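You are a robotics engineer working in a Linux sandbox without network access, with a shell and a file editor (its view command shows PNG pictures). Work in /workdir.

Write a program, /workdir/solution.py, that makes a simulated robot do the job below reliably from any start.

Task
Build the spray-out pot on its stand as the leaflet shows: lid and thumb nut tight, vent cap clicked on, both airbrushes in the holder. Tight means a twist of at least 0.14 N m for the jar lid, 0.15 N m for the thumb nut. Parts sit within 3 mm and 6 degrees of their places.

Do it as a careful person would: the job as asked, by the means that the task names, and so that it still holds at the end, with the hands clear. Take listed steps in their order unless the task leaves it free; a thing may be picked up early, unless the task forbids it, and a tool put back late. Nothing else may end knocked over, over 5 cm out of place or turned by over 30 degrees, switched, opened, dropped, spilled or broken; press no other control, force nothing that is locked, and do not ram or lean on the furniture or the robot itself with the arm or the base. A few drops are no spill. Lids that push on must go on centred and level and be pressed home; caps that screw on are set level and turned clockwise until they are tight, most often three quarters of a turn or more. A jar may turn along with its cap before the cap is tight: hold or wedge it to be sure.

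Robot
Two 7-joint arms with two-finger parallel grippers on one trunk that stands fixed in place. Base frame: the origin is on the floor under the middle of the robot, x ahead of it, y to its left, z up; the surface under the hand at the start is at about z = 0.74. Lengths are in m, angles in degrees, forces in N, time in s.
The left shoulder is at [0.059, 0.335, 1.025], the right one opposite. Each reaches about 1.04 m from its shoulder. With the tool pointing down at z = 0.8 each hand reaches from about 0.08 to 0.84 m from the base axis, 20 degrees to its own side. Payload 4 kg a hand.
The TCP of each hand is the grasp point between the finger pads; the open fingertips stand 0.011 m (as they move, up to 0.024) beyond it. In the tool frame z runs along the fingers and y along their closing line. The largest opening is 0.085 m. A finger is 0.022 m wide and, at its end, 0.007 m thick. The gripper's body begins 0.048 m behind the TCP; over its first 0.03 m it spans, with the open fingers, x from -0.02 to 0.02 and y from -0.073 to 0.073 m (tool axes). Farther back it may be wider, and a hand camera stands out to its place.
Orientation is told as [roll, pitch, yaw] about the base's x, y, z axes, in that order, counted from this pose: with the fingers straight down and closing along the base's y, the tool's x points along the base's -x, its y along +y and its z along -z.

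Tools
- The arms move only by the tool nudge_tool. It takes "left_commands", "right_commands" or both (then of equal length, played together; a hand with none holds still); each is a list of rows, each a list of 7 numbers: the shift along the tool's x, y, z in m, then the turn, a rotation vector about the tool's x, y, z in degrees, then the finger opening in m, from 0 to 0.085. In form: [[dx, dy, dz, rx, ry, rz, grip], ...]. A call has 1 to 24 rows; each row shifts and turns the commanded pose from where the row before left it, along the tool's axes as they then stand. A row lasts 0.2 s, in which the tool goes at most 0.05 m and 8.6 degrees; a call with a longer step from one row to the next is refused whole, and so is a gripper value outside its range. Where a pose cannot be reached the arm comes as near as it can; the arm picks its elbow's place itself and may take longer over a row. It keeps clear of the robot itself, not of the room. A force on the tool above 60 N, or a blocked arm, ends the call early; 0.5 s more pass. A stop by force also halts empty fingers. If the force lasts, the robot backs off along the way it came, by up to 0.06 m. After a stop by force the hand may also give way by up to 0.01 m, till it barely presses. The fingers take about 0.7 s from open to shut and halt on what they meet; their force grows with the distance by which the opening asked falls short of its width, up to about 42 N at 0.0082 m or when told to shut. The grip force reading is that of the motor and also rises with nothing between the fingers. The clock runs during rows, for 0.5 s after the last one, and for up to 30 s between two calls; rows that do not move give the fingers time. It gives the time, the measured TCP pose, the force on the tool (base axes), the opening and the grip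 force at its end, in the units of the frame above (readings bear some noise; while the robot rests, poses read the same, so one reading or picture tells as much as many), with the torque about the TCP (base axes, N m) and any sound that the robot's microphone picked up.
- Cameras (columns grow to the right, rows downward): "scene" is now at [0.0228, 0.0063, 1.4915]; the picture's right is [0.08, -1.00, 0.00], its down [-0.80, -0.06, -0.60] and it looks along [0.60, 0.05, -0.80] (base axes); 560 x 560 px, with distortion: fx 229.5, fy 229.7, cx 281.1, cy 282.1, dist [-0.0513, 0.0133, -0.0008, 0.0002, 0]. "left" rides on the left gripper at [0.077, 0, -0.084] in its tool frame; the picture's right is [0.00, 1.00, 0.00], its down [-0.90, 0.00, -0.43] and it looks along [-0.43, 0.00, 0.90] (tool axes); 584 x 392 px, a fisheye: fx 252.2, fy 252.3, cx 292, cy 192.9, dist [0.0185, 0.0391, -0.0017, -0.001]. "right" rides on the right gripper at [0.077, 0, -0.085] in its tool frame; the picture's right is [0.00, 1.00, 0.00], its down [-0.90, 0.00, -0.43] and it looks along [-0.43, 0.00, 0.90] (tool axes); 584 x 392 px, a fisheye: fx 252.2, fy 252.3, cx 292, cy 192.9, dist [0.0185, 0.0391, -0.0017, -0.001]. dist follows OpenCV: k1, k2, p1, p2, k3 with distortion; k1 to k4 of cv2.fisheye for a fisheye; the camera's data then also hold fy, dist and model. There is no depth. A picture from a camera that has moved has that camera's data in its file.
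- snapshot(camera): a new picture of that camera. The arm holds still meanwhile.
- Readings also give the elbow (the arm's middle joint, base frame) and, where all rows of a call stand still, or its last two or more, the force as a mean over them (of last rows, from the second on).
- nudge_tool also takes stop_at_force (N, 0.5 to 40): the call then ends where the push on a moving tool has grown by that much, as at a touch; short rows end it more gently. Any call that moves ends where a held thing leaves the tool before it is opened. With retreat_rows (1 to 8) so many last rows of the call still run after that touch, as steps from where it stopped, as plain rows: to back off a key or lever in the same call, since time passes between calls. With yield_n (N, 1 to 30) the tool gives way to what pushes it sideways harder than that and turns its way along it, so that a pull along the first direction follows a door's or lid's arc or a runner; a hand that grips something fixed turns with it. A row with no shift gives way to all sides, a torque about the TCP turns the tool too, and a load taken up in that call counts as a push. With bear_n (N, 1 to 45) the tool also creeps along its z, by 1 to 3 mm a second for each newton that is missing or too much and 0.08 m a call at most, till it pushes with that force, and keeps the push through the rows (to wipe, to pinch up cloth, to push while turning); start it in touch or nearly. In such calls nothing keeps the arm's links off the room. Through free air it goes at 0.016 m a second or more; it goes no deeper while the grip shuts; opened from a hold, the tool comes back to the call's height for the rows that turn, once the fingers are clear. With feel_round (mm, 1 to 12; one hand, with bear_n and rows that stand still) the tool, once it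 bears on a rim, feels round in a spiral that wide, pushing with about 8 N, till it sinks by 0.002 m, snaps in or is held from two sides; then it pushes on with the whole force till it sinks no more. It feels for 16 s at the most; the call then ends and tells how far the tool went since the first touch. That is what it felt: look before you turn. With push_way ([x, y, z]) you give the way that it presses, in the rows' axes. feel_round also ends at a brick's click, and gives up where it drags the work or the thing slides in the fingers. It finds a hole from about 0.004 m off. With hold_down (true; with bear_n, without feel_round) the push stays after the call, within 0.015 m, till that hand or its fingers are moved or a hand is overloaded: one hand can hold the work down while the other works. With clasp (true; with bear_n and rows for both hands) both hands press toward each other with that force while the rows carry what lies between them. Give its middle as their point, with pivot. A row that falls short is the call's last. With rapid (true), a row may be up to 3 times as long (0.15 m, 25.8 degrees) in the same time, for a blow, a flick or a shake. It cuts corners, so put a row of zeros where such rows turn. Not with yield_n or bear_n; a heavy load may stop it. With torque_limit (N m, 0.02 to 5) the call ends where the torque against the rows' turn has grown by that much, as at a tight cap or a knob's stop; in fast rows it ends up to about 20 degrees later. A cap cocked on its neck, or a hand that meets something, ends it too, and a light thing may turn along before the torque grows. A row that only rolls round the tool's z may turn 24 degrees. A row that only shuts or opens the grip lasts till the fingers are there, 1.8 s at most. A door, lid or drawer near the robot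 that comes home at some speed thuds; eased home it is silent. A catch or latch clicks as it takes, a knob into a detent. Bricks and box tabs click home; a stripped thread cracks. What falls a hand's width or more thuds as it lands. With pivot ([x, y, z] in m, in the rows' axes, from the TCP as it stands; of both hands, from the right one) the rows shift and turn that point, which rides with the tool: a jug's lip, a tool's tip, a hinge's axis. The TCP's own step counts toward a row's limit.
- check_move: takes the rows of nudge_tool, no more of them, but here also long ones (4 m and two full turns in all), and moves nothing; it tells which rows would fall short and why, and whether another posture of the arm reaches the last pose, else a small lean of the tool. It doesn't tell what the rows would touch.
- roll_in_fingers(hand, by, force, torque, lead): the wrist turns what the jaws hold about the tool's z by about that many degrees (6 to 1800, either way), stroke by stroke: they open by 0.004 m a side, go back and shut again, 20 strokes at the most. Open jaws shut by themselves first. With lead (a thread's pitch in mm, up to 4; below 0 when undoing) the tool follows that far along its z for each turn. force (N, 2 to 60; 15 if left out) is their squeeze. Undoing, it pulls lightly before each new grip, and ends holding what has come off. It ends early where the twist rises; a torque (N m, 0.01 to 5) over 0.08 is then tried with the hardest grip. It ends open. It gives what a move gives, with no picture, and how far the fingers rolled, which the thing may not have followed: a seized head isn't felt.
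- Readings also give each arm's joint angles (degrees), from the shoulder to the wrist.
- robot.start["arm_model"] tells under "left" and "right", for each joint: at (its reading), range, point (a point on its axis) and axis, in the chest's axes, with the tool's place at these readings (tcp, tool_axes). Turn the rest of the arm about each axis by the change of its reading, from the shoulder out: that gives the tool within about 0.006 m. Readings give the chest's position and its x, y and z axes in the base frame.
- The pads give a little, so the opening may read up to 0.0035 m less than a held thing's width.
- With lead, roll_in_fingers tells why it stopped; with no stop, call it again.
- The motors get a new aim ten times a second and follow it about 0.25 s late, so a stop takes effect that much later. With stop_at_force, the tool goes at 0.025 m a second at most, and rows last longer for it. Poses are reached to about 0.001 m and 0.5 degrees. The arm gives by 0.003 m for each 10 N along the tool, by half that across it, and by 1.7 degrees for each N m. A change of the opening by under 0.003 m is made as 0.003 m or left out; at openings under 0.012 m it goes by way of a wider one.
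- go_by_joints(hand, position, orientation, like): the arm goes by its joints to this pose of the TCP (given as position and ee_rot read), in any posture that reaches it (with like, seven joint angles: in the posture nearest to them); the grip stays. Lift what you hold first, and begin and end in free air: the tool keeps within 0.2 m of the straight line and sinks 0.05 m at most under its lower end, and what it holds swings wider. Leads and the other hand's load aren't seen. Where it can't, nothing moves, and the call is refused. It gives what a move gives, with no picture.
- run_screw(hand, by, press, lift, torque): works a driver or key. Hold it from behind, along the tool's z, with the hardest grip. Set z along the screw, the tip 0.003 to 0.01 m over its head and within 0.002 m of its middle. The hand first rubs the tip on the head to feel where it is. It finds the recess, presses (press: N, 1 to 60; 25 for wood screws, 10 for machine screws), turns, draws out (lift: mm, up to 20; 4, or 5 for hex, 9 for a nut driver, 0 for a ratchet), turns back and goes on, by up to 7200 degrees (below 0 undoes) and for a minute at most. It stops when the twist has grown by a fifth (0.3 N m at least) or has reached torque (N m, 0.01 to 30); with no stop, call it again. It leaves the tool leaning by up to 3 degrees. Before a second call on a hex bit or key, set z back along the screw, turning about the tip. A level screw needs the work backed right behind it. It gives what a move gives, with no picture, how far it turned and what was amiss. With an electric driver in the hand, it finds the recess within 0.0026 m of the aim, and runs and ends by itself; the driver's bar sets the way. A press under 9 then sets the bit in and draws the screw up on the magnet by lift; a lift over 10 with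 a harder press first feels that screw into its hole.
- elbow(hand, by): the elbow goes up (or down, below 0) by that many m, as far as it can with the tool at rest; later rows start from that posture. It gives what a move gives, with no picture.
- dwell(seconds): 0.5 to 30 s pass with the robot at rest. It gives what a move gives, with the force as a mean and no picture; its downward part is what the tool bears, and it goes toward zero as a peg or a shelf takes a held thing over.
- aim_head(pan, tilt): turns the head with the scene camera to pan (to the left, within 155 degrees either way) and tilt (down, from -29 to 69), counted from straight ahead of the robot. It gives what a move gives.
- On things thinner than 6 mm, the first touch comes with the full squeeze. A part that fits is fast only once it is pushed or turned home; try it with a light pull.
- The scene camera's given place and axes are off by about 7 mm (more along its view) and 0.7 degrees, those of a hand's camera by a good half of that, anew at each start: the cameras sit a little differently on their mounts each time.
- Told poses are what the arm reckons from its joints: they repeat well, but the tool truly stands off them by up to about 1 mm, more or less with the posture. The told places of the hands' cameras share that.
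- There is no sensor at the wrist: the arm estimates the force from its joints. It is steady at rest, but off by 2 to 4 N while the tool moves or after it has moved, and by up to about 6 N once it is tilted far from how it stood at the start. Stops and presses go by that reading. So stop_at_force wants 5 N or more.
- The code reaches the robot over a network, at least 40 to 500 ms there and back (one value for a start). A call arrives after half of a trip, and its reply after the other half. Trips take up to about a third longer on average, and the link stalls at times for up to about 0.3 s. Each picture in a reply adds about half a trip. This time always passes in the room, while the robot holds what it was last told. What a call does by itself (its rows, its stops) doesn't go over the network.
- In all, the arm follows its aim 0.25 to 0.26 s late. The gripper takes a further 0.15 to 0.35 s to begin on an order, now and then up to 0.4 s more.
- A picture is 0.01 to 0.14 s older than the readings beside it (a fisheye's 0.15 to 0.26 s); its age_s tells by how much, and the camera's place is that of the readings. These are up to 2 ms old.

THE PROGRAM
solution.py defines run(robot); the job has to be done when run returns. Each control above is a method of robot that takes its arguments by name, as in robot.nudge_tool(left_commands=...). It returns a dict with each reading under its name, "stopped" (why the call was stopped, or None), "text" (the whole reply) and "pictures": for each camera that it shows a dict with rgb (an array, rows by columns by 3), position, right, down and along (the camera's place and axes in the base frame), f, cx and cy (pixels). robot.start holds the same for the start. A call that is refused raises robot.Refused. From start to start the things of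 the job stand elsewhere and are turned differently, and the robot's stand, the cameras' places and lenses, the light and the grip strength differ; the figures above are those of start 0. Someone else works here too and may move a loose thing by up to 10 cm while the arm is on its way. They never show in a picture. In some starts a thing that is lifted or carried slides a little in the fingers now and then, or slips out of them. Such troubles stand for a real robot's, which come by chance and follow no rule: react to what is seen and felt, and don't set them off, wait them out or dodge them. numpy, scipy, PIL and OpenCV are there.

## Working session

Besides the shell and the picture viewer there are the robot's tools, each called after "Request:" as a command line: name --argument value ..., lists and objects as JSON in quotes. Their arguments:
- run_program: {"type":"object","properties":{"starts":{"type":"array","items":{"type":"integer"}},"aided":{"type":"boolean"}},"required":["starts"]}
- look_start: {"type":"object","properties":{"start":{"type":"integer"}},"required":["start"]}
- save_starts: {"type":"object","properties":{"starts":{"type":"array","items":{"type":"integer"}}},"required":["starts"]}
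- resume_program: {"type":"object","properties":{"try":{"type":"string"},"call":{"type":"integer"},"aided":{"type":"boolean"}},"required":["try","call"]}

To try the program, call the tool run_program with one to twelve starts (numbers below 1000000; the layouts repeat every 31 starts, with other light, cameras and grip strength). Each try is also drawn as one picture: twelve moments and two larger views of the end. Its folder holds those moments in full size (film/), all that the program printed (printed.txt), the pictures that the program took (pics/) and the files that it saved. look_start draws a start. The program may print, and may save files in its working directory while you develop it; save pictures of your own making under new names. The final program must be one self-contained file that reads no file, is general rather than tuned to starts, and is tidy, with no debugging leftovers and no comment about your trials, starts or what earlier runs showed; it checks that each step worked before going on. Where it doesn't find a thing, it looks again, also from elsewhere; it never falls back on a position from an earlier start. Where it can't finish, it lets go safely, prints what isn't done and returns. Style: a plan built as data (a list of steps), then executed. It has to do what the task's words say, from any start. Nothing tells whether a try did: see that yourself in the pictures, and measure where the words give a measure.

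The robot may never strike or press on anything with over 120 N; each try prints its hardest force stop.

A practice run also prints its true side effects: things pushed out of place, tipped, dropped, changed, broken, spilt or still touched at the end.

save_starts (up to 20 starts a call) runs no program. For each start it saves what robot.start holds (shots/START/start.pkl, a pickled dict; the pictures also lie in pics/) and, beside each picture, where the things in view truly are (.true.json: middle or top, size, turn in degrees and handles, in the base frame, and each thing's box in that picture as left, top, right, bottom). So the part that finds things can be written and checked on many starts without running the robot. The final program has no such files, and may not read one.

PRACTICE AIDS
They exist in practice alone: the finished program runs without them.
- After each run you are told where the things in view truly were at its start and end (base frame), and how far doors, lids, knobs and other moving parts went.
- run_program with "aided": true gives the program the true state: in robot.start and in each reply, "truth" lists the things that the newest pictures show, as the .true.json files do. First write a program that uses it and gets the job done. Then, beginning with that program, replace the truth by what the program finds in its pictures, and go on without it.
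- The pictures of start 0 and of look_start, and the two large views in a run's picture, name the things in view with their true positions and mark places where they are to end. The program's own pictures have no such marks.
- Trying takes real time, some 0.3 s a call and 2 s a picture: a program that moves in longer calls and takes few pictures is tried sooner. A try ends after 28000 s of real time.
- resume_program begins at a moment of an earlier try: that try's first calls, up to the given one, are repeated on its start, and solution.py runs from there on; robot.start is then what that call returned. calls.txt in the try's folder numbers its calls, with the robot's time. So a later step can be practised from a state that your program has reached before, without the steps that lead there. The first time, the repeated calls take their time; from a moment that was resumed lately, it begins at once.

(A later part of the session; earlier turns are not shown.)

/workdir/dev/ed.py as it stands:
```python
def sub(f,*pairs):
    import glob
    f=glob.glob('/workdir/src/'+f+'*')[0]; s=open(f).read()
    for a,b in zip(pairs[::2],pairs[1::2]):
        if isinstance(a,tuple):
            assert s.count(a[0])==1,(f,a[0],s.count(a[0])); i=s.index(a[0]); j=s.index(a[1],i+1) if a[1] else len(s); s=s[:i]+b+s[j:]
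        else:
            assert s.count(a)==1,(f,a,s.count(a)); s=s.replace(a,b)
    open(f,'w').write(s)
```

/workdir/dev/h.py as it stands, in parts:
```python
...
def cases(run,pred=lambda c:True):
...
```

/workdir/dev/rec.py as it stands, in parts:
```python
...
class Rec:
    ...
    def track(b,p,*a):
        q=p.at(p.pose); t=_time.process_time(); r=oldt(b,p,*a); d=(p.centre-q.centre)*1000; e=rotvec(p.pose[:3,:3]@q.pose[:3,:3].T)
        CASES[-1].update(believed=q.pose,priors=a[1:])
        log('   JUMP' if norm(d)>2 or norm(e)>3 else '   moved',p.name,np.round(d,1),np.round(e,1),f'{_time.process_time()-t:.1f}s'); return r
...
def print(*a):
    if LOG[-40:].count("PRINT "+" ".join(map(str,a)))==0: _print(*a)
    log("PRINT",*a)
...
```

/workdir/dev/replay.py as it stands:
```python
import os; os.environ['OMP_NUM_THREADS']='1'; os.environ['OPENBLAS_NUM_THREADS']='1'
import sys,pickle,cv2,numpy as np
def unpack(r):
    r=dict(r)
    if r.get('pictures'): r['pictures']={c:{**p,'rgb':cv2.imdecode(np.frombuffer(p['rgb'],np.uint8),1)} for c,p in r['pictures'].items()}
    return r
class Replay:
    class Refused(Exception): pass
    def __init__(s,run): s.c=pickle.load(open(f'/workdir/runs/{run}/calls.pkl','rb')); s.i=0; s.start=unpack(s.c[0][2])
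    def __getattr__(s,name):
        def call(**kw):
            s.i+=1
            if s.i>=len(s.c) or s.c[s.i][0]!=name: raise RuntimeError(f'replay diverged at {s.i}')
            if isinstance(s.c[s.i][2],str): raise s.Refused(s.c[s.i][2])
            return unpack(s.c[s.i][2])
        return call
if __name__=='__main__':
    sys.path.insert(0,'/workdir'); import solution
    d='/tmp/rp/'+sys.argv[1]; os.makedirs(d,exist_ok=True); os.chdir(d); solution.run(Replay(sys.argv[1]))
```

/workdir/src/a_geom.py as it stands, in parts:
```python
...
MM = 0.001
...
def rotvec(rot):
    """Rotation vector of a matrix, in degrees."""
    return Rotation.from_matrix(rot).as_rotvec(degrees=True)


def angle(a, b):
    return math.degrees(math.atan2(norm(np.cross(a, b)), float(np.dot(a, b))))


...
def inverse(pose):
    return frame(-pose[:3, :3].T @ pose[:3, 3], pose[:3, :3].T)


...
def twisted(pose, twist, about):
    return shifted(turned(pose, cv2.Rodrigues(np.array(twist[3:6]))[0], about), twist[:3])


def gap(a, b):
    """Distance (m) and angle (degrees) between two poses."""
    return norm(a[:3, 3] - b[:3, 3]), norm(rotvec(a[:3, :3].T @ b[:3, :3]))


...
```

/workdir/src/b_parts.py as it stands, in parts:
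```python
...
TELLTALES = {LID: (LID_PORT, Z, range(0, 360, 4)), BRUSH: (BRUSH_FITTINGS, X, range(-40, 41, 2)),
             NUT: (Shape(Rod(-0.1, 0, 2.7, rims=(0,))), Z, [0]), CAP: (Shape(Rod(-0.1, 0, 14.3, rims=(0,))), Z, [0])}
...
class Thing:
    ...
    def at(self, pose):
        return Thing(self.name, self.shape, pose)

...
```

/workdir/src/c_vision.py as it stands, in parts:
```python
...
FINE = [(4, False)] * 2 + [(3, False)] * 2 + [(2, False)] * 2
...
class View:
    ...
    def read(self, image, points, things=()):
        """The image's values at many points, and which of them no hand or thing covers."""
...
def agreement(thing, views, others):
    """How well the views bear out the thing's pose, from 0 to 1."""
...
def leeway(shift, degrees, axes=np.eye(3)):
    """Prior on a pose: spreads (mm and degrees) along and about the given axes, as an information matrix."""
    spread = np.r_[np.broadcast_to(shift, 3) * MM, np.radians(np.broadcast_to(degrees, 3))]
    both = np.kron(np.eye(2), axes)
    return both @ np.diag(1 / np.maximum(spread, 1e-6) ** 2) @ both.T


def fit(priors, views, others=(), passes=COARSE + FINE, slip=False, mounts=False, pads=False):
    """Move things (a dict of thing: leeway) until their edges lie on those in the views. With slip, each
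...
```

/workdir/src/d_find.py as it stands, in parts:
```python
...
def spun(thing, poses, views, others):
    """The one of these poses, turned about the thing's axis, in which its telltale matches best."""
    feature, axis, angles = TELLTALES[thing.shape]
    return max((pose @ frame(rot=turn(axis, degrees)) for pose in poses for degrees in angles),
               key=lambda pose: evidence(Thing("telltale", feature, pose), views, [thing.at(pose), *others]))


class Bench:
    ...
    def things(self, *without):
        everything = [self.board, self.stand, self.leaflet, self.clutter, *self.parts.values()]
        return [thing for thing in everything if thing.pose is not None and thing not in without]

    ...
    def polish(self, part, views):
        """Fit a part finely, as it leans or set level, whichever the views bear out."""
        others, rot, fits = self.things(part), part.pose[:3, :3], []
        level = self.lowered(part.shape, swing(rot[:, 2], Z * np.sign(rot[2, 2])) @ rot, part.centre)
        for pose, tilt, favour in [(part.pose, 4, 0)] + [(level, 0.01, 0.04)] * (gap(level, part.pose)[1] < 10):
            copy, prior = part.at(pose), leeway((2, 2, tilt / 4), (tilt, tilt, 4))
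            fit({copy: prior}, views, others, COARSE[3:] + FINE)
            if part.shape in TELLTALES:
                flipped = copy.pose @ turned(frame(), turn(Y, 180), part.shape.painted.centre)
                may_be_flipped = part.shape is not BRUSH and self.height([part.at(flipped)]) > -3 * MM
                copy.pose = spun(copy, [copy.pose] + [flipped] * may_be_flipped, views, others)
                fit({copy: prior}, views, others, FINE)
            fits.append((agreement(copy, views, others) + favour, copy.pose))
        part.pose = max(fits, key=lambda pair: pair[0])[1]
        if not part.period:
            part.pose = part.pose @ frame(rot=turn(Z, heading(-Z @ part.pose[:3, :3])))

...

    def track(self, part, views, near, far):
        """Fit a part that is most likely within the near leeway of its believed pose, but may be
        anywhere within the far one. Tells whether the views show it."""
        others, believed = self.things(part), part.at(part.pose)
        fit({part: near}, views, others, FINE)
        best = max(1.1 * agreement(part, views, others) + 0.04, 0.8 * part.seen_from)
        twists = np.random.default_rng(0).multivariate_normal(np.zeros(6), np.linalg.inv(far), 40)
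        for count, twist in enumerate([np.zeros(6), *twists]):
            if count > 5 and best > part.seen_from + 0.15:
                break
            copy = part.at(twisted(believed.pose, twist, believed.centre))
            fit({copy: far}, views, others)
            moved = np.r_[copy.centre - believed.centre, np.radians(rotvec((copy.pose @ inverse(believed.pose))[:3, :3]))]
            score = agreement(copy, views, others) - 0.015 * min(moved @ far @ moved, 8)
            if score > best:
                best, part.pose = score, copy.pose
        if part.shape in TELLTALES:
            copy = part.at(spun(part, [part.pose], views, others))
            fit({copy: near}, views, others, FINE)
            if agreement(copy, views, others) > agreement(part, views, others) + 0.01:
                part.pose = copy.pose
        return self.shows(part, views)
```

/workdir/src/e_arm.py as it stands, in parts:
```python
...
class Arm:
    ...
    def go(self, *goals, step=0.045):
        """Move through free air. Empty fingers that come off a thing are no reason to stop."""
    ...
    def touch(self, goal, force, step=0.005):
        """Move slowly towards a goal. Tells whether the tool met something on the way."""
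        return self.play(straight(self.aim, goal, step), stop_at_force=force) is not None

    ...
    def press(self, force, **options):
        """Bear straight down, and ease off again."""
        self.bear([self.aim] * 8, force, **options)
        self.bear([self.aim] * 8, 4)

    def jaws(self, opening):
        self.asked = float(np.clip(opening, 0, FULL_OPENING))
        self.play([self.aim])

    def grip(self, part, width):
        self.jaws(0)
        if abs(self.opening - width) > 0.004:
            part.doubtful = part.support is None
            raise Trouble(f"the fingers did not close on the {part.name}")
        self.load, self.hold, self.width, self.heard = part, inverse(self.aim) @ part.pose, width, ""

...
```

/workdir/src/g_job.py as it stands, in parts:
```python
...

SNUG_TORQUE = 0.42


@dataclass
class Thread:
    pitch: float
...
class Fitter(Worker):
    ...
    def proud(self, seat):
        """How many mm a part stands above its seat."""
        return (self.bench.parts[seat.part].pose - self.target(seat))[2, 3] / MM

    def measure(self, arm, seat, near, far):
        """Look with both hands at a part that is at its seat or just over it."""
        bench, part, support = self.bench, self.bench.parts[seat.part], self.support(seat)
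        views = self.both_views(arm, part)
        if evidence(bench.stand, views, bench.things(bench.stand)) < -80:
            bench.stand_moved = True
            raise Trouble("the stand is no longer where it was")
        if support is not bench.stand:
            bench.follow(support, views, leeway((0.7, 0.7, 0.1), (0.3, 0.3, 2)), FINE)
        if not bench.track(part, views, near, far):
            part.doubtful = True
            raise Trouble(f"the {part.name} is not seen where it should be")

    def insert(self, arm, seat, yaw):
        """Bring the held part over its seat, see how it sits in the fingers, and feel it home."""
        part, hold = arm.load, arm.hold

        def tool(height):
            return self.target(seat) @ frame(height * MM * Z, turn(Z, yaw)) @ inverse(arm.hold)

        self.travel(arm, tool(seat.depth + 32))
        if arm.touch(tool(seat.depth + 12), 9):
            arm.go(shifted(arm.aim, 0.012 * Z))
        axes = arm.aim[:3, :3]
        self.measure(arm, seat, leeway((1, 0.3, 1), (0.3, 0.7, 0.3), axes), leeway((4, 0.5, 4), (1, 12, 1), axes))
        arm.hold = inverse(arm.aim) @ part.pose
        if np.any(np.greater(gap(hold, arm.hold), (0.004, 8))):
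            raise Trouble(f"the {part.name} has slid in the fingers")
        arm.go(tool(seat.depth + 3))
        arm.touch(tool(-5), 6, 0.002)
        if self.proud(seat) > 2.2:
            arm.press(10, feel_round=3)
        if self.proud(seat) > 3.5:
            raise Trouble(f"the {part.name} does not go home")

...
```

```bash
cd /workdir && sed -n 25,45p dev/sim.py; grep -n "track" dev/*.py | head -20; cat src/b_parts.py
```

```text
        return q
def segdist(a,b,c,d): return np.linalg.norm(np.linspace(a,b,9)[:,None]-np.linspace(c,d,9),axis=2).min()
class Fake:
    class Refused(Exception): pass
    def __init__(s):
        s.K={h:Kin(START['arm_model'][h]) for h in HANDS}; s.start=s.reply(); s.n=0; s.hist=[]; s.ev=collections.Counter(); s.m=dict(j6=99,elb=9,arms=9); s.hook=lambda h:None
    def reply(s,text='',stopped=None):
        r={'text':text,'stopped':stopped,'chest position':[0,0,1.0247],'chest axes':np.eye(3)}
        for h,k in s.K.items():
            T,_,P=k.fk(k.q); r.update({h+'_position':T[:3,3],h+'_ee_rot':Rotation.from_matrix(T[:3,:3]@DOWN).as_euler('xyz',degrees=True),h+'_opening':k.open,h+'_joint angles':k.q,h+'_elbow':P[3]})
        return r
    def watch(s,h):
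        P,Q=(k.fk(k.q)[2] for k in s.K.values()); m=s.m
        m['j6']=min(m['j6'],s.K[h].q[5]); m['elb']=min(m['elb'],P[3,2],Q[3,2]); m['arms']=min(m['arms'],*(segdist(P[i],P[j],Q[k],Q[l]) for i,j in((3,5),(5,6)) for k,l in((3,5),(5,6))))
    def nudge_tool(s,**kw):
        s.n+=1; h='left' if 'left_commands' in kw else 'right'; k=s.K[h]
        if s.n>3000: raise RuntimeError('too many calls')
        for r in kw[h+'_commands']:
            if norm(r[:3])>0.05 or norm(r[3:6])>8.6: raise RuntimeError('row too long')
        for r in kw[h+'_commands']:
            k.open=r[6] or k.open
dev/rec.py:52:    oldt=Bench.track
dev/rec.py:53:    def track(b,p,*a):
dev/rec.py:57:    Bench.track=track
dev/sim.py:116:    b.find=find; b.follow=b.track=b.shows=see
dev/t14.py:8:    elif 'believed' in c: p.pose=c['believed']; ok=b.track(p,V,*c['priors'])
dev/t27.py:18:    if 'old' in sys.argv: return b.track(p,V,near,far)
dev/t27.py:19:    return b.track(p,V,*[leeway(*l,ax) for l in IN_HAND])
dev/x9.py:11:                b.track(p,V,leeway(3,4),leeway(10,30)); p.doubtful=False


# ---------------------------------------------------------------- the kit
# A part's origin is the middle of its foot and z is up as it is fitted. An airbrush's origin is
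# where its stem meets its body, with x along the handle. The board's origin is on its top, under
# the stand; x runs towards the leaflet.

TABLE_HEIGHT = 0.74
BOARD_THICKNESS = 6 * MM
BOARD_LOW, BOARD_HIGH = np.array([-95, -310]) * MM, np.array([185, 310]) * MM
AREA_LOW, AREA_HIGH = np.array([-270, -470]) * MM, np.array([290, 470]) * MM
PLATE = np.array([89, 219, 12]) * MM
POST_STORE = np.array([145, -250, 0]) * MM
BRUSH_RESTS = [frame(np.array([-2.5, y, 33.8]) * MM, turn(Y, -6.5)) for y in (-175, -245)]
LEAFLET_LEAN = turn(Y, -62)
PORT, PORT_AXIS = np.array([-28.4, 0, 31.6]), turn(Y, -32) @ Z
CUP, CUP_AXIS = np.array([-27.8, 0, 0]), turn(Y, -9) @ Z

BLOCKS = Shape(Box((0, -210, 7.8), (30, 100, 15.6)), rim((0, -175, 15.6), 5.2), rim((0, -245, 15.6), 5.2),
               Box((145, -250, 7.8), (27.2, 27.2, 15.6)))
BOARD = Shape(Box((45, 0, -3), (279.4, 619.4, 6), "wood"), *BLOCKS.pieces)
STAND = Shape(Box((0, 0, 5.8), (89, 219, 11.6), "slate"), Rod((0, 62, 12), (0, 62, 27), 32.1),
              rim((0, 62, 27), 28.2), Box((0, -58, 24.8), (23.3, 23.3, 25.6)),
              Box((0, -58, 37.6), (14.4, 14.4, 0), hole=True))
LEAFLET = Shape(Box(LEAFLET_LEAN @ (149, 0, -1), (298, 420, 2), "paper", LEAFLET_LEAN),
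                Box((105, 0, 12), (170, 420, 24)), Box((115, 0, 35), (140, 420, 70)), Box((125, 0, 70), (80, 420, 140)))
CLUTTER = Shape(Box((100, 720, 40), (900, 500, 100)), Box((100, -725, 40), (900, 500, 100)),
                Box((400, 720, 140), (400, 560, 300)))
JAR = Shape(Rod(0, 54, 27.3, colour="glass", rims=(0,)), Rod(54, 68.6, 25, colour="glass", rims=(1,)),
            rim(68.6, 21.9), rim(5.8, 24.5))
GUARD = Shape(Rod(0, 22, 15, colour="blue"), Rod(22, 26.2, 20, colour="blue"),
              Rod(26.2, 28.2, 24.4, colour="blue"), Rod(28.2, 38.2, 7.8, colour="blue"), rim(38.2, 4.8))
LID_PORT = Shape(Rod(PORT - 10 * PORT_AXIS, PORT, 6, rims=(1,)), Rod(PORT - PORT_AXIS, PORT, 2.6, rims=(1,)))
LID = Shape(Rod(0, 26.3, 28.6, colour="black", soft=True), Rod(26.3, 31.8, 14.1, rims=(1,)), rim(31.8, 11.7),
            *LID_PORT.pieces)
FILTER = Shape(Rod(0.4, 15.4, 10.9, colour="white"))
CAP = Shape(Rod(0, 19.6, 17.5, colour="red"))
POST = Shape(Box((0, 0, 42.4), (13.7, 13.7, 84.8)), Box((0, 0, 90.5), (9.7, 9.7, 11.4)), Rod(96.2, 107.4, 2.8))
BAR = Shape(Box((0, 0, 6), (22, 66, 12), "blue"), Box((0, 0, 12), (10.4, 10.4, 0), hole=True),
            *[Rod((0, y, 0), (0, y, 15.8), 11.3, colour="blue") for y in (-40, 40)],
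            *[rim((0, y, 15.8), 4.8) for y in (-40, 40)])
NUT = Shape(Rod(0, 14, 12.2, colour="brass", soft=True))
BRUSH_FITTINGS = Shape(Rod(-33, -16, 3.8, rims=(0,)), Rod(-16, -11, 5.8, rims=(0,)), Rod(-11, -4, 5.8, 4, rims=()),
                       Rod(4, 15, 1.5, rims=()), Rod(15, 18.2, 4.2),
                       Rod(CUP + 4 * CUP_AXIS, CUP + 15 * CUP_AXIS, 3.1, 9.7, rims=()),
                       Rod(CUP + 15 * CUP_AXIS, CUP + 28.5 * CUP_AXIS, 9.7, 11.8, rims=(1,)))
BRUSH = Shape(Rod(-65.8 * X, -35.8 * X, 1.9, 5.7, rims=(0,)), Rod(-35.8 * X, 16 * X, 5.7, rims=()),
              Rod(16 * X, 75 * X, 6.1, 4.1, "red", rims=(0,)), Rod(75 * X, 78 * X, 4.1, 2.7, "red", rims=(1,)),
              *BRUSH_FITTINGS.pieces)

# Small features that tell how an otherwise round shape is turned: the feature, the axis, the angles to try.
TELLTALES = {LID: (LID_PORT, Z, range(0, 360, 4)), BRUSH: (BRUSH_FITTINGS, X, range(-40, 41, 2)),
             NUT: (Shape(Rod(-0.1, 0, 2.7, rims=(0,))), Z, [0]), CAP: (Shape(Rod(-0.1, 0, 14.3, rims=(0,))), Z, [0])}


@dataclass(eq=False)
class Thing:
    """Something in the room, and where it is believed to be."""
    name: str
    shape: Shape
    pose: np.ndarray = None

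    @property
    def centre(self):
        return apply(self.pose, self.shape.centre)

    @property
    def corners(self):
        return apply(self.pose, self.shape.corners)

    @property
    def skin(self):
        return apply(self.pose, self.shape.skin)

    def at(self, pose):
        return Thing(self.name, self.shape, pose)

    def distance(self, points):
        return self.shape.distance(apply(inverse(self.pose), points))


@dataclass
class Grip:
    """A way to pinch a part across the z axis of a frame in it. The fingers reach down to floor (mm)
    in that frame; the hand may stand at each of the azimuths and lean by each of the pitches."""
    width: float
    floor: float
    azimuths: tuple = tuple(range(0, 360, 15))
    pitches: tuple = (0, 12, -12, 24, -24, 36, 50, 65, 80, 95)
    cost: float = 0.0
    base: np.ndarray = field(default_factory=frame)


@dataclass(eq=False)
class Part(Thing):
    """A part of the kit. It looks the same after a turn by period degrees about its z (0: round), and
    counts as seen from this agreement on. It is fitted with one of its grips; the rough grips only do
    for moving it about. It lies in one of its rests, best first, or stands in one of its stores."""
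    seen_from: float = 0.5
    period: int = 0
    grips: list = ()
    rough_grips: list = ()
    rests: list = ()
    stores: list = ()
    support: Thing = None
    doubtful: bool = True


JAR_SIDE_GRIP = Grip(55, 20, range(0, 360, 5), (80,))


def tipped(axis, *degrees):
    return [turn(axis, d) for d in degrees]


def all_round(width, heights, azimuths=range(0, 180, 30), depths=(3, 9), askew=(0,), base=np.eye(4)):
    """Grips from above, from the sides and from below that reach some mm past points on a frame's z axis."""
    return [Grip(width + abs(roll) / 7, -depth, (0, 180), (0,),
                 3 - depth / 6 + abs(height - heights[0]) / 8 + abs(roll) / 6,
                 base @ frame(height * MM * Z, turn(Z, azimuth) @ turn(Y, pitch) @ turn(X, roll)))
            for height, azimuth, depth, roll in itertools.product(heights, azimuths, depths, askew)
            for pitch in range(0, 360, 15)]


def disc_grips(diameter, height):
    """Grips across a short cylinder, and on its two faces."""
    middle = frame(height / 2 * MM * Z, turn(X, 90))
    return all_round(diameter, height * np.array([0.5, 0.2, 0.8])) + all_round(height, [0], [0], base=middle)


def make_airbrush(name):
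    ends, leans = (0, 180), (0, 10, -10, 20, -20)

    def from_the_side(places, rolls, pitches):
        return [Grip(11, floor, ends, pitches, 2.5 + (abs(x) - 22) / 12 + (floor + 5) / 2,
                     frame(x * MM * X, turn(X, side * roll)))
                for x, side, roll, floor in itertools.product(places, (-1, 1), rolls, (-5, -3.5))]

    grips = [Grip(12, -9, ends, leans, 0, frame(4 * MM * X))]
    grips += [Grip(12, -9, ends, leans, 1.5, frame(19 * MM * X, turn(X, roll))) for roll in (-12, 12)]
    grips += from_the_side((22, 32, 42), range(70, 101, 5), (0, 12, -12, 24))
    grips += [Grip(23, floor, (90, 270), (0,), 1 + (floor + 6) / 4,
                   frame((CUP + 25.5 * CUP_AXIS) * MM, turn(Y, -9) @ turn(X, roll)))
              for roll in range(-100, 101, 10) for floor in (-6, -4.5, -3)]
    rough_grips = from_the_side((22, 32, 42, 56, -44), (40, 55, 85, 115, 130), (0, 20, -20, 40, -40))
    rough_grips += all_round(11.6, [-19], [90], (3, 5))
    return Part(name, BRUSH, None, 0.42, 360, grips, rough_grips, tipped(X, 80, -80), BRUSH_RESTS)


def make_post():
    grips = [Grip(13.9, 52, (0, 90, 180, 270)), *all_round(13.9, [62], (0, 90), (3, 5.5))]
    rough_grips = all_round(13.9, (42, 20, 6, 78), (0, 90), (3, 5.5), (0, -15, 15))
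    return Part("post", POST, None, 0.33, 90, grips, rough_grips, tipped(Y, 90), [frame(POST_STORE)])


def make_bar():
    lengthwise = frame(6 * MM * Z, turn(X, 90))
    grips = [Grip(22, 2, (90, 270))]
    grips += [Grip(16, -7, (90, 270), (0, 15, -15, 30, -30), 3, frame(np.array([0, y, 7.9]) * MM, turn(Y, side)))
              for y in (-40, 40) for side in (-90, 90)]
    rough_grips = all_round(22, (6, 3, 9), [90], (2.3, 3.5, 5), range(-24, 25, 8))
    rough_grips += all_round(22.6, (0, -42, 42), (70, 90, 110), [4], base=lengthwise)
    rough_grips += all_round(12, (0, -16, 16), [0], base=lengthwise)
    return Part("holder bar", BAR, None, 0.5, 180, grips, rough_grips, tipped(Y, 0, 90, 180))


def make_parts():
    past_the_port = (0, 20, 40, 140, 160, 180, 200, 220, 320, 340)
    parts = [
        make_post(),
        Part("lid", LID, None, 0.3, 360, [Grip(57.2, 12, past_the_port)],
             all_round(57.2, (13, 5, 21), range(0, 180, 20)), tipped(Y, 0, 90, 180)),
        make_bar(),
        Part("splash guard", GUARD, None, 0.48, 0, [Grip(16, 29.7), Grip(30, 5, cost=4)],
             all_round(30, (8, 2)) + all_round(49, [27]), tipped(Y, 0, 71, 149, 180)),
        Part("vent cap", CAP, None, 0.5, 0, [Grip(35, 9.5)], all_round(35, (10, 4, 16)), tipped(Y, 0, 90)),
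        make_airbrush("first airbrush"),
        make_airbrush("second airbrush"),
        Part("thumb nut", NUT, None, 0.36, 0, [Grip(24.6, 3)], disc_grips(24.6, 14), tipped(Y, 0, 90)),
        Part("filter", FILTER, None, 0.45, 0, [Grip(22, 7.5)], disc_grips(22, 15.6), tipped(Y, 0, 90)),
        Part("jar", JAR, None, 0.2, 0, [Grip(55, 33)], all_round(55, (34, 20, 44), depths=[10]), tipped(Y, 0, 90, 180)),
    ]
    return {part.name: part for part in parts}


# ---------------------------------------------------------------- the hand, in its tool frame

DOWN = np.diag([-1.0, 1.0, -1.0])
FULL_OPENING = 0.085
CAMERA = frame((0.077, 0, -0.085), turn(Y, -25.5) @ turn(Z, 90))


def fingertip(opening):
    """How far the fingertips stand beyond the TCP."""
    return (math.sqrt(57.15 ** 2 - (opening / MM / 2 - 6) ** 2) - 33) * MM


def span(x, y, z):
    """A block from its extents along each axis."""
    return Box(np.mean([x, y, z], axis=1), np.ptp([x, y, z], axis=1))


@functools.lru_cache(maxsize=None)
def jaws_shape(opening_mm):
    half, tip = opening_mm / 2, fingertip(opening_mm * MM) / MM
    pieces = []
    for side in (-1, 1):
        knuckle, hinge = np.array([0, side * (half + 16), tip - 46]), np.array([0, side * 34, -72])
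        pieces += [span((-11, 11), (side * half, side * (half + 7)), (tip - 38, tip)),
                   span((-8, 8), (side * (half + 7), side * (half + 13)), (tip - 38, tip - 8)),
                   span((-14, 14), (side * (half + 1), side * (half + 32)), (tip - 55, tip - 38)),
                   Box((knuckle + hinge) / 2, (39, 28, norm(knuckle - hinge)), rot=swing(Z, knuckle - hinge)),
                   span((-19.5, 19.5), (0, side * (62 + 0.27 * half)), (-98, -55))]
    return Shape(*pieces, span((-16, 16), (-28, 28), (-98, -48)))


@functools.lru_cache(maxsize=None)
def hand_shape(opening_mm):
    return Shape(*jaws_shape(opening_mm).pieces, Rod(-150, -96, 39), Rod(-350, -150, 47),
                 span((-56, -30), (-18, 18), (-122, -83)), span((30, 80), (-47, 47), (-165, -133)),
                 Box((83, 0, -97.5), (26, 26, 25), rot=turn(Y, -25.5)), span((30, 75), (-6, 6), (-128, -100)))


def pad_marks(opening):
    """The pale flanks of the two pads, which the hand's camera always sees."""
    tip = fingertip(opening) / MM
    return Shape(*[Box((10.95, side * (opening / MM / 2 + 4.0), tip - 20.9), (0.1, 4.9, 34.2)) for side in (-1, 1)])
```

```bash
cd /workdir && python3 - <<'E'
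exec(open('/workdir/dev/ed.py').read())
sub('d',('    def track(self, part, views, near, far):','        if part.shape in TELLTALES:\n            copy = part.at(spun(part, [part.pose]'),
'''    def track(self, part, views, near, *wider):
        """Fit a part that is most likely within the near leeway of its believed pose, but may be
        anywhere within one of the wider ones. Tells whether the views show it."""
        others, believed, chance = self.things(part), part.at(part.pose), np.random.default_rng(0)
        fit({part: near}, views, others, FINE)
        best = max(1.1 * agreement(part, views, others) + 0.04, 0.8 * part.seen_from)
        for far in wider:
            twists = chance.multivariate_normal(np.zeros(6), np.linalg.inv(far), 40)
            for count, twist in enumerate([np.zeros(6), *twists]):
                if count > 5 and best > part.seen_from + 0.15:
                    break
                copy = part.at(twisted(believed.pose, twist, believed.centre))
                fit({copy: far}, views, others)
                swung = np.radians(rotvec((copy.pose @ inverse(believed.pose))[:3, :3]))
                moved = np.r_[copy.centre - believed.centre, swung]
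                score = agreement(copy, views, others) - 0.015 * min(moved @ far @ moved, 8)
                if score > best:
                    best, part.pose = score, copy.pose
''')
sub('g','''        axes = arm.aim[:3, :3]
        self.measure(arm, seat, leeway((1, 0.3, 1), (0.3, 0.7, 0.3), axes), leeway((4, 0.5, 4), (1, 12, 1), axes))
''','''        self.measure(arm, seat, *(leeway(shift, degrees, arm.aim[:3, :3]) for shift, degrees in IN_HAND))
''','def measure(self, arm, seat, near, far):','def measure(self, arm, seat, *leeways):','bench.track(part, views, near, far)','bench.track(part, views, *leeways)',
'SNUG_TORQUE = 0.42\n','''SNUG_TORQUE = 0.42

# How far a held part may be off, in mm along and degrees about the tool's axes: as grasped, slid, slid far.
IN_HAND = [((1, 0.3, 1), (0.3, 0.7, 0.3)), ((4, 0.5, 4), (1, 12, 1)), ((8, 1, 20), (4, 20, 4))]
''')
s=open('dev/sim.py').read(); s=s.replace("h+'_elbow':P[3]}","h+'_elbow':P[3],h+'_wrist_force':np.zeros(3)}"); open('dev/sim.py','w').write(s)
E
cat dev/h.py | head -40; sed -n 45,60p dev/rec.py; cd dev; time python3 t27.py
```

```text
import os; os.environ['OMP_NUM_THREADS']='1'; os.environ['OPENBLAS_NUM_THREADS']='1'
import glob, time, sys, pickle
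import cam as C
for _f in sorted(glob.glob('/workdir/src/*.py')): exec(compile(open(_f).read(),_f,'exec'))
np.set_printoptions(precision=4,suppress=True,linewidth=170)
class FakeArm:
    def __init__(s,name): s.name=name; s.mount=np.eye(4); s.gain=np.ones(3)
def load(run):
    S=C.shots(run); arms={h:FakeArm(h) for h in HANDS}; T={}
    for c,r in S:
        for t in r.get('truth',[]): T[(t['name'],tuple(np.round(t['centre'],2)))]=t
    V=[View(r['pictures'][c],arms[c],r['state'][c+'_opening'] if 'state' in r else .085) for c,r in S]
    return S,V,arms,list(T.values())
def draw(view,things,others=(),scale=2,box=None,pads=False):
    im=cv2.resize(np.clip(view.image,0,255).astype(np.uint8),None,fx=scale,fy=scale,interpolation=cv2.INTER_CUBIC)
    trs=[Trace(t,view,[o for o in list(others)+list(things) if o is not t]) for t in things]
    if pads: trs.append(Trace(Thing('pads',pad_marks(view.opening),view.tool),view,None))
    for tr in trs:
        if not len(tr.points): continue
        _,px,_,ac=tr.place()
        for p,a,o in zip((px+.5)*scale-.5,ac,tr.outline):
            cv2.circle(im,(int(p[0]*16),int(p[1]*16)),10,(0,255,0) if o else (255,0,255),-1,cv2.LINE_AA,4)
    return im
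def crop(view,thing,others=(),size=300,extra=(),margin=1.25):
    px=view.project(thing.corners); c=(px.min(0)+px.max(0))/2; w=max(np.ptp(px,axis=0).max()*margin,30); sc=size/w
    M=np.array([[sc,0,size/2-c[0]*sc],[0,sc,size/2-c[1]*sc]])
    im=cv2.warpAffine(np.clip(view.image,0,255).astype(np.uint8),M,(size,size),flags=cv2.INTER_CUBIC)
    for t in [thing,*extra]:
        tr=Trace(t,view,[o for o in others if o is not t])
        if len(tr.points):
            _,px,_,ac=tr.place()
            for p,o in zip(px*sc+M[:,2],tr.outline): cv2.circle(im,(int(p[0]*16),int(p[1]*16)),12,(0,255,0) if o else (255,0,255),-1,cv2.LINE_AA,4)
    return im
from replay import unpack
TN={'post':'square post','lid':'jar lid','filter':'vent filter','first airbrush':'red-handled airbrush','second airbrush':'red-handled airbrush','stand':'pot stand'}
def cases(run,pred=lambda c:True):
    f=f'/workdir/runs/{run}/cases.pkl'
    if not os.path.exists(f): f=f'/tmp/rp/{run}/cases.pkl'
    calls=pickle.load(open(f'/workdir/runs/{run}/calls.pkl','rb')); memo={}
    for c in pickle.load(open(f,'rb')):
    old=Bench.trial
    def trial(b,*a): r=old(b,*a); TR.append(r[0]); return r
    Bench.trial=trial; TR=[]
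    def fnd(b,r,t,p,v,*a,**k): log('FIND',p.name,r,describe(p),[round(x,2) for x in sorted(TR)[::-1][:3]],truth_of(REC,p),f'{t:.1f}s'); TR.clear()
    after(Bench,'find',fnd)
    after(Bench,'shows',lambda b,r,t,p,v: log('SHOWS',[f.name for f in traceback.extract_stack() if f.name in('pick','insert','check','straddle','twist','search')][-1:],p.name,r,[round(agreement(p,[x],b.things(p)),2) for x in v[:3]],describe(p),truth_of(REC,p)))
    after(Worker,'choose',lambda w,m,t,p,*a,**k: log('CHOOSE',p.name,m and f"{m.arm.name} cost {m.cost:.1f} open {m.opening:.3f} take-tilt {angle((p.pose@m.grasp.tool)[:3,2],-Z):.0f} give-tilt {angle((m.target@m.grasp.tool)[:3,2],-Z):.0f} tool {np.round(m.grasp.tool[:3,3]*1000,1)} postures {np.round(m.arm.posture(p.pose@m.grasp.tool),3)} {np.round(m.arm.posture(m.target@m.grasp.tool),3)}",f'{t:.1f}s'))
    oldt=Bench.track
    def track(b,p,*a):
        q=p.at(p.pose); t=_time.process_time(); r=oldt(b,p,*a); d=(p.centre-q.centre)*1000; e=rotvec(p.pose[:3,:3]@q.pose[:3,:3].T)
        CASES[-1].update(believed=q.pose,priors=a[1:])
        log('   JUMP' if norm(d)>2 or norm(e)>3 else '   moved',p.name,np.round(d,1),np.round(e,1),f'{_time.process_time()-t:.1f}s'); return r
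    Bench.track=track
    after(Fitter,'check',lambda w,r,t,arm,seat: log('CHECK',seat.part,w.bench.parts[seat.part].support is not None,np.round((w.bench.parts[seat.part].pose-w.target(seat))[:3,3]*1000,1)))
    after(Fitter,'twist',lambda w,r,t,arm,seat,*a: log('TWIST',seat.part,r,'proud',round(w.proud(seat),1)))
    after(Fitter,'insert',lambda w,r,t,arm,seat,*a: log('INSERTED',seat.part,'proud',round(w.proud(seat),1)))
jar {'WRONG': 3, 'good': 11, 'lost': 2} 3.1s a0 min 0.46 0.47/0.30/2mm/2 0.47/0.24/0mm/8 0.46/0.28/2mm/1
splash guard {'WRONG': 4, 'good': 12} 2.1s a0 min 0.70 0.73/0.73/2mm/1 0.73/0.73/2mm/1 0.74/0.74/3mm/4 0.74/0.77/2mm/1
lid {'good': 11, 'WRONG': 5} 3.1s a0 min 0.48 0.59/0.53/1mm/4 0.56/0.49/5mm/3 0.61/0.51/5mm/3 0.61/0.56/4mm/1 0.48/0.40/4mm/3
filter {'lost': 6, 'WRONG': 8, 'good': 2} 1.9s a0 min 0.34 0.48/0.50/0mm/6 0.48/0.49/0mm/6 0.37/0.38/0mm/4 0.41/0.41/0mm/6 0.41/0.43/0mm/6 0.49/0.51/0mm/6 0.49/0.51/0mm/6 0.39/0.42/0mm/7
vent cap {'good': 15, 'WRONG': 1} 1.2s a0 min 0.69 0.69/0.66/0mm/4
post {'WRONG': 11, 'good': 4, 'lost': 1} 2.9s a0 min 0.38 0.52/0.38/24mm/3 0.52/0.38/27mm/1 0.45/0.33/37mm/1 0.38/0.37/34mm/1 0.48/0.37/7mm/5 0.59/0.57/71mm/13 0.59/0.47/28mm/1 0.40/0.39/45mm/16 0.40/0.37/31mm/3 0.50/0.42/42mm/12 0.50/0.40/34mm/8
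holder bar {'good': 16} 2.4s a0 min 0.73 
thumb nut {'WRONG': 10, 'good': 6} 1.0s a0 min 0.49 0.54/0.56/0mm/3 0.54/0.54/0mm/3 0.55/0.54/0mm/4 0.55/0.57/0mm/10 0.57/0.56/0mm/7 0.49/0.52/1mm/4 0.49/0.52/1mm/3 0.58/0.60/0mm/9 0.58/0.63/0mm/4 0.53/0.56/0mm/3
first airbrush {'good': 19, 'WRONG': 1} 4.5s a0 min 0.52 0.60/0.58/2mm/1
second airbrush {'lost': 2, 'good': 22, 'WRONG': 6} 4.3s a0 min 0.59 0.67/0.62/4mm/21 0.70/0.68/2mm/1 0.67/0.74/2mm/1 0.69/0.57/4mm/29 0.69/0.68/1mm/5 0.76/0.71/1mm/40
real	5m9.305s
user	10m2.761s
sys	0m0.892s
```

```bash
cd /workdir && python3 - <<'E'
exec(open('/workdir/dev/ed.py').read())
sub('g','((8, 1, 20), (4, 20, 4))]','((8, 0.5, 20), (1.5, 20, 1.5))]')
E
cat > dev/t28.py <<'E'
"""Does the wide in-hand search change results in ordinary cases?"""
from h import *
from multiprocessing import Pool
def job(run):
    out=[]
    for c,b,p,V in cases(run,lambda c:c['kind']=='shows' and 'priors' in c):
        near,far=c['priors'][:2]; ax=V[0].tool[:3,:3]
        if abs(np.linalg.det(near[:3,:3])**(-1/6)/MM-0.3**(1/3))>.01: continue
        L=[leeway(*l,ax) for l in IN_HAND]; r=[]
        for n in (2,3):
            p.pose=c['believed']; ok=b.track(p,V,*L[:n]); r.append((ok,p.pose,agreement(p,V,b.things(p))))
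        g=gap(r[0][1],r[1][1]); a=angle(r[0][1][:3,2],r[1][1][:3,2])
        out.append((run,p.name,r[0][0],r[1][0],round(g[0]/MM,1),round(a,1),round(r[0][2],2),round(r[1][2],2)))
    return out
if __name__=='__main__':
    R=sum(Pool(2).map(job,sorted(os.path.basename(d) for d in glob.glob('/workdir/runs/029_*'))),[])
    print(len(R))
    for r in R:
        if r[4]>.3 or r[5]>.5 or not r[3]: print(*r)
E
cd dev; time python3 t28.py
```

```text
131
029_start30 first airbrush True True 0.8 0.6 0.59 0.58
real	2m46.348s
user	5m18.908s
sys	0m0.821s
```

```bash
cd /workdir && grep -l "does not go home" runs/0[12]*/printed.txt runs/03*/printed.txt | while read f; do echo $f $(grep "does not go home" $f | cut -c1-90 | sort | uniq -c | tr '\n' ';'); done; cat runs/034_start1023/printed.txt | cut -c1-200; cat dev/x1.py
```

```text
runs/025_start3/printed.txt 1 set the thumb nut on the stud: the thumb nut does not go home;
set the post into its socket: the post is not seen where it should be
set the post into its socket: the right arm was stopped: it fell short
set the post into its socket: the right arm was stopped: it fell short
set the post into its socket: the right arm was stopped: stopped in row 1 (right hand): the arm was blocked; the commanded pose is now the measured one
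set the post into its socket: the right arm was stopped: it fell short
set the post into its socket: the right arm was stopped: it fell short
set the post into its socket: the right arm was stopped: it fell short
set the post into its socket: the right arm was stopped: stopped in row 1 (right hand): the arm was blocked; the commanded pose is now the measured one
Not done: set the post into its socket; set the holder bar on the post; set the thumb nut on the stud; screw the thumb nut tight; set the first airbrush into the holder; set the second airbrush into t
@experiment
def run(w): whole(w)
```

```bash
cd /workdir && grep -n "IN_HAND" src/g_job.py && python3 - <<'E'
exec(open('/workdir/dev/ed.py').read())
sub('g','''        arm.go(tool(seat.depth + 3))
        arm.touch(tool(-5), 6, 0.002)
        if self.proud(seat) > 2.2:
            arm.press(10, feel_round=3)
        if self.proud(seat) > 3.5:
''','''        arm.go(tool(self.proud(seat) - 4))
        arm.touch(tool(-5), 6, 0.002)
        if 2.2 < self.proud(seat) < seat.depth + 4:
            arm.press(10, feel_round=3)
        if self.proud(seat) > 3.5:
            part.doubtful = self.proud(seat) > seat.depth + 4 or not arm.spans(arm.width)
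''')
sub('e','''    def grip(self, part, width):
        self.jaws(0)
        if abs(self.opening - width) > 0.004:
''','''    def spans(self, width):
        return abs(self.opening - width) < 0.004

    def grip(self, part, width):
        self.jaws(0)
        if not self.spans(width):
''')
E
cat dev/rec.py | sed -n 1,44p | cut -c1-260; sed -n 61,100p dev/rec.py | cut -c1-260; cat dev/rs.py; awk 'length>120{print FILENAME": "FNR": "$0}' src/*.py
```

```text
8:IN_HAND = [((1, 0.3, 1), (0.3, 0.7, 0.3)), ((4, 0.5, 4), (1, 12, 1)), ((8, 0.5, 20), (1.5, 20, 1.5))]
68:        self.measure(arm, seat, *(leeway(shift, degrees, arm.aim[:3, :3]) for shift, degrees in IN_HAND))


# ======================= DEV WRAPPER =======================
import pickle, time as _time, traceback, base64, zlib
np.set_printoptions(precision=4,suppress=True,linewidth=200)
TN={'post':'square post','lid':'jar lid','filter':'vent filter','first airbrush':'red-handled airbrush','second airbrush':'red-handled airbrush','stand':'pot stand'}
STD=('time','left_','right_','chest','head pan')
LOG=[]
def log(*a): LOG.append(' '.join(str(x) for x in a))
class Rec:
    def __init__(s,robot,n0=0): s.r=robot; s.start=robot.start; s.Refused=robot.Refused; s.calls=[('start',{},s.pack(robot.start))]; s.truth=[]; s.n=n0; s.t=0
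    def pack(s,r):
        r=dict(r)
        if r.get('pictures'): r['pictures']={c:{**p,'rgb':cv2.imencode('.png',np.asarray(p['rgb']),[cv2.IMWRITE_PNG_COMPRESSION,1])[1].tobytes()} for c,p in r['pictures'].items()}
        return r
    def __getattr__(s,name):
        def call(**kw):
            s.n+=1
            try: r=getattr(s.r,name)(**kw)
            except s.Refused as e:
                s.calls.append((name,kw,str(e))); log(f'  #{s.n}',name,'REFUSED',e); raise
            s.calls.append((name,kw,s.pack(r)))
            if name=='snapshot': s.truth=r.get('truth',[]); log(f'  #{s.n} snap',kw['camera']); return r
            s.t=r.get('time',s.t)
            extra=' | '.join(l for l in r['text'].split('\n') if not l.startswith(STD) and 'joints allow' not in l).replace("; the commanded pose now lies on the row's line, as far along as the tool got",'').replace('the force on the tool changed by as much as
            h=kw.get('hand') or ('left' if 'left_commands' in kw else 'right' if 'right_commands' in kw else None)
            if h and 'time' in r:
                rows=kw.get(h+'_commands',[]); o={k:v for k,v in kw.items() if 'commands' not in k and k not in('hand','push_way','like','position','orientation')}
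                log(f"  #{s.n} t{r['time']} {name[:5]} {h[0]} n{len(rows)}",o or '',r[h+'_position'],r[h+'_ee_rot'],'F',r[h+'_wrist_force'],'T',r[h+'_torque'],'op',r[h+'_opening'],r[h+'_grip_force'],extra)
            elif extra.strip(): log(f'  #{s.n}',name,extra)
            return r
        return call
def truth_of(rec,th):
    c=[t for t in rec.truth if t['name']==TN.get(th.name,th.name)]
    if not c or th.pose is None: return ''
    t=min(c,key=lambda t:norm(t['centre']-th.centre)); return f"err {np.round((th.centre-t['centre'])*1000,1)} true tilt {t['tilt']} yaw {t['yaw']}"
def describe(th): return 'none' if th.pose is None else f"{np.round(th.pose[:3,3]*1000,1)} tilt {angle(th.pose[:3,2],Z):.1f} yaw {heading(th.pose[:3,0]):.1f}"
def after(cls,name,fn):
    old=getattr(cls,name)
    def new(self,*a,**k):
        t=_time.process_time(); r=old(self,*a,**k); fn(self,r,_time.process_time()-t,*a,**k); return r
    setattr(cls,name,new)
REC=None
def instrument():
_print=print
def print(*a):
    if LOG[-40:].count("PRINT "+" ".join(map(str,a)))==0: _print(*a)
    log("PRINT",*a)
def state(w):
    b=w.bench; al=[b.board,b.stand,b.leaflet,b.clutter,*b.parts.values()]
    return dict(poses={t.name:t.pose for t in al},doubt={p.name:p.doubtful for p in b.parts.values()},sup={p.name:p.support and p.support.name for p in b.parts.values()},arms=[dict(mount=a.mount,gain=a.gain,aim=a.aim,asked=a.asked,hold=a.hold,width=a.width,loa
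def restore(w,s):
    b=w.bench; al={t.name:t for t in [b.board,b.stand,b.leaflet,b.clutter,*b.parts.values()]}
    for n,p in s['poses'].items(): al[n].pose=p
    for n,p in s['sup'].items(): al[n].support=al.get(p)
    for n in s['sup']: al[n].doubtful=s.get('doubt',{}).get(n,False)
    for a,d in zip(w.arms,s['arms']): a.__dict__.update(d); a.load=al.get(d['load'])
CASES=[]
def record_cases():
    old=View.__init__
    def init(v,*a,**k): old(v,*a,**k); v.n=len(REC.calls)-1
    View.__init__=init
    def case(kind):
        def f(b,r,t,p,views,*a,**k):
            CASES.append(dict(kind=kind,where=[f.name for f in traceback.extract_stack()][-4:-2],part=p.name,ok=r,truth=REC.truth,n=REC.n,poses={t.name:t.pose for t in b.things()},
              views=[dict(n=v.n,arm=v.arm.name,mount=v.arm.mount,slip=v.slip,gain=v.gain,opening=v.opening,others=[(o.pose,round(abs(o.shape.pieces[0].corners[:,1]).min()*2000)) for o in v.others]) for v in views]))
        return f
    after(Bench,'shows',case('shows')); after(Bench,'find',case('find'))
RESUME=None; CK={}
def experiment(body):
    def run(robot):
        global REC
        REC=Rec(robot,RESUME[1] if RESUME else 0); instrument(); record_cases(); w=Fitter(REC)
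        if RESUME: restore(w,RESUME[2])
        try: body(w); CK['end']=(REC.n,state(w))
        except Exception: log(traceback.format_exc()); print(traceback.format_exc()[-600:])
        finally:
            open('log.txt','w').write('\n'.join(LOG)+'\n')
            for n,o in (('calls',REC.calls),('cases',CASES),('ck',CK)): pickle.dump(o,open(n+'.pkl','wb'))
    return run
def mark(w,n): CK[n]=(REC.n,state(w)); log('=====',n,REC.n,'t',REC.t)
def true(w,arm,*names):
    for t in REC.snapshot(camera=arm.name)['truth']:
        if t['name'] in names: log('   TRUE',t['name'],t['centre'],t.get('yaw'),t.get('tilt'))
# usage: rs.py run checkpoint script  -> solution.py with embedded state
import sys,pickle,base64,zlib,glob
n,st=pickle.load(open(f'/workdir/runs/{sys.argv[1]}/ck.pkl','rb'))[sys.argv[2]]
src=''.join(open(f).read() for f in sorted(glob.glob('/workdir/src/*.py')))+open('/workdir/dev/rec.py').read()
src+=f"\nRESUME=({sys.argv[2]!r},{n},pickle.loads(zlib.decompress(base64.b64decode({base64.b64encode(zlib.compress(pickle.dumps(st)))!r}))))\n"+open('/workdir/dev/'+sys.argv[3]).read()
open('/workdir/solution.py','w').write(src); compile(src,'s','exec'); print('call',n)
src/c_vision.py: 69:         self.inside = (np.hypot(columns - self.middle[0], rows - self.middle[1]) < 1.12 * self.focal[0]).astype(np.uint8)
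src/d_find.py: 209:                     trials += [self.trial(part, pose, views) for pose in self.guesses(part, rest, points[cell], direction)]
src/f_work.py: 59:             share = min((room(pose) + np.clip(2 * MM - tight, 0, 4 * MM)) / np.clip(0.85 * tight, 1.7 * MM, TRAVEL_MARGIN)
src/f_work.py: 166:                     rot = turn(np.cross(target - arm.shoulder, Z), lean) @ turn(Z, yaw * arm.side) @ turn(Y, pitch) @ DOWN
src/g_job.py: 39:         return frame(apply(support, np.array(seat.place) * MM), turn(Z, heading((support + self.bench.stand.pose)[:3, 0])))
src/g_job.py: 99:             move = self.choose(part, part.grips, alike(target, 0 if seat.thread else part.period), 15 if seat.thread else 100)
src/g_job.py: 176:         jar, loose = bench.parts["jar"], [part for part in bench.things() if isinstance(part, Part) and not part.support]
```

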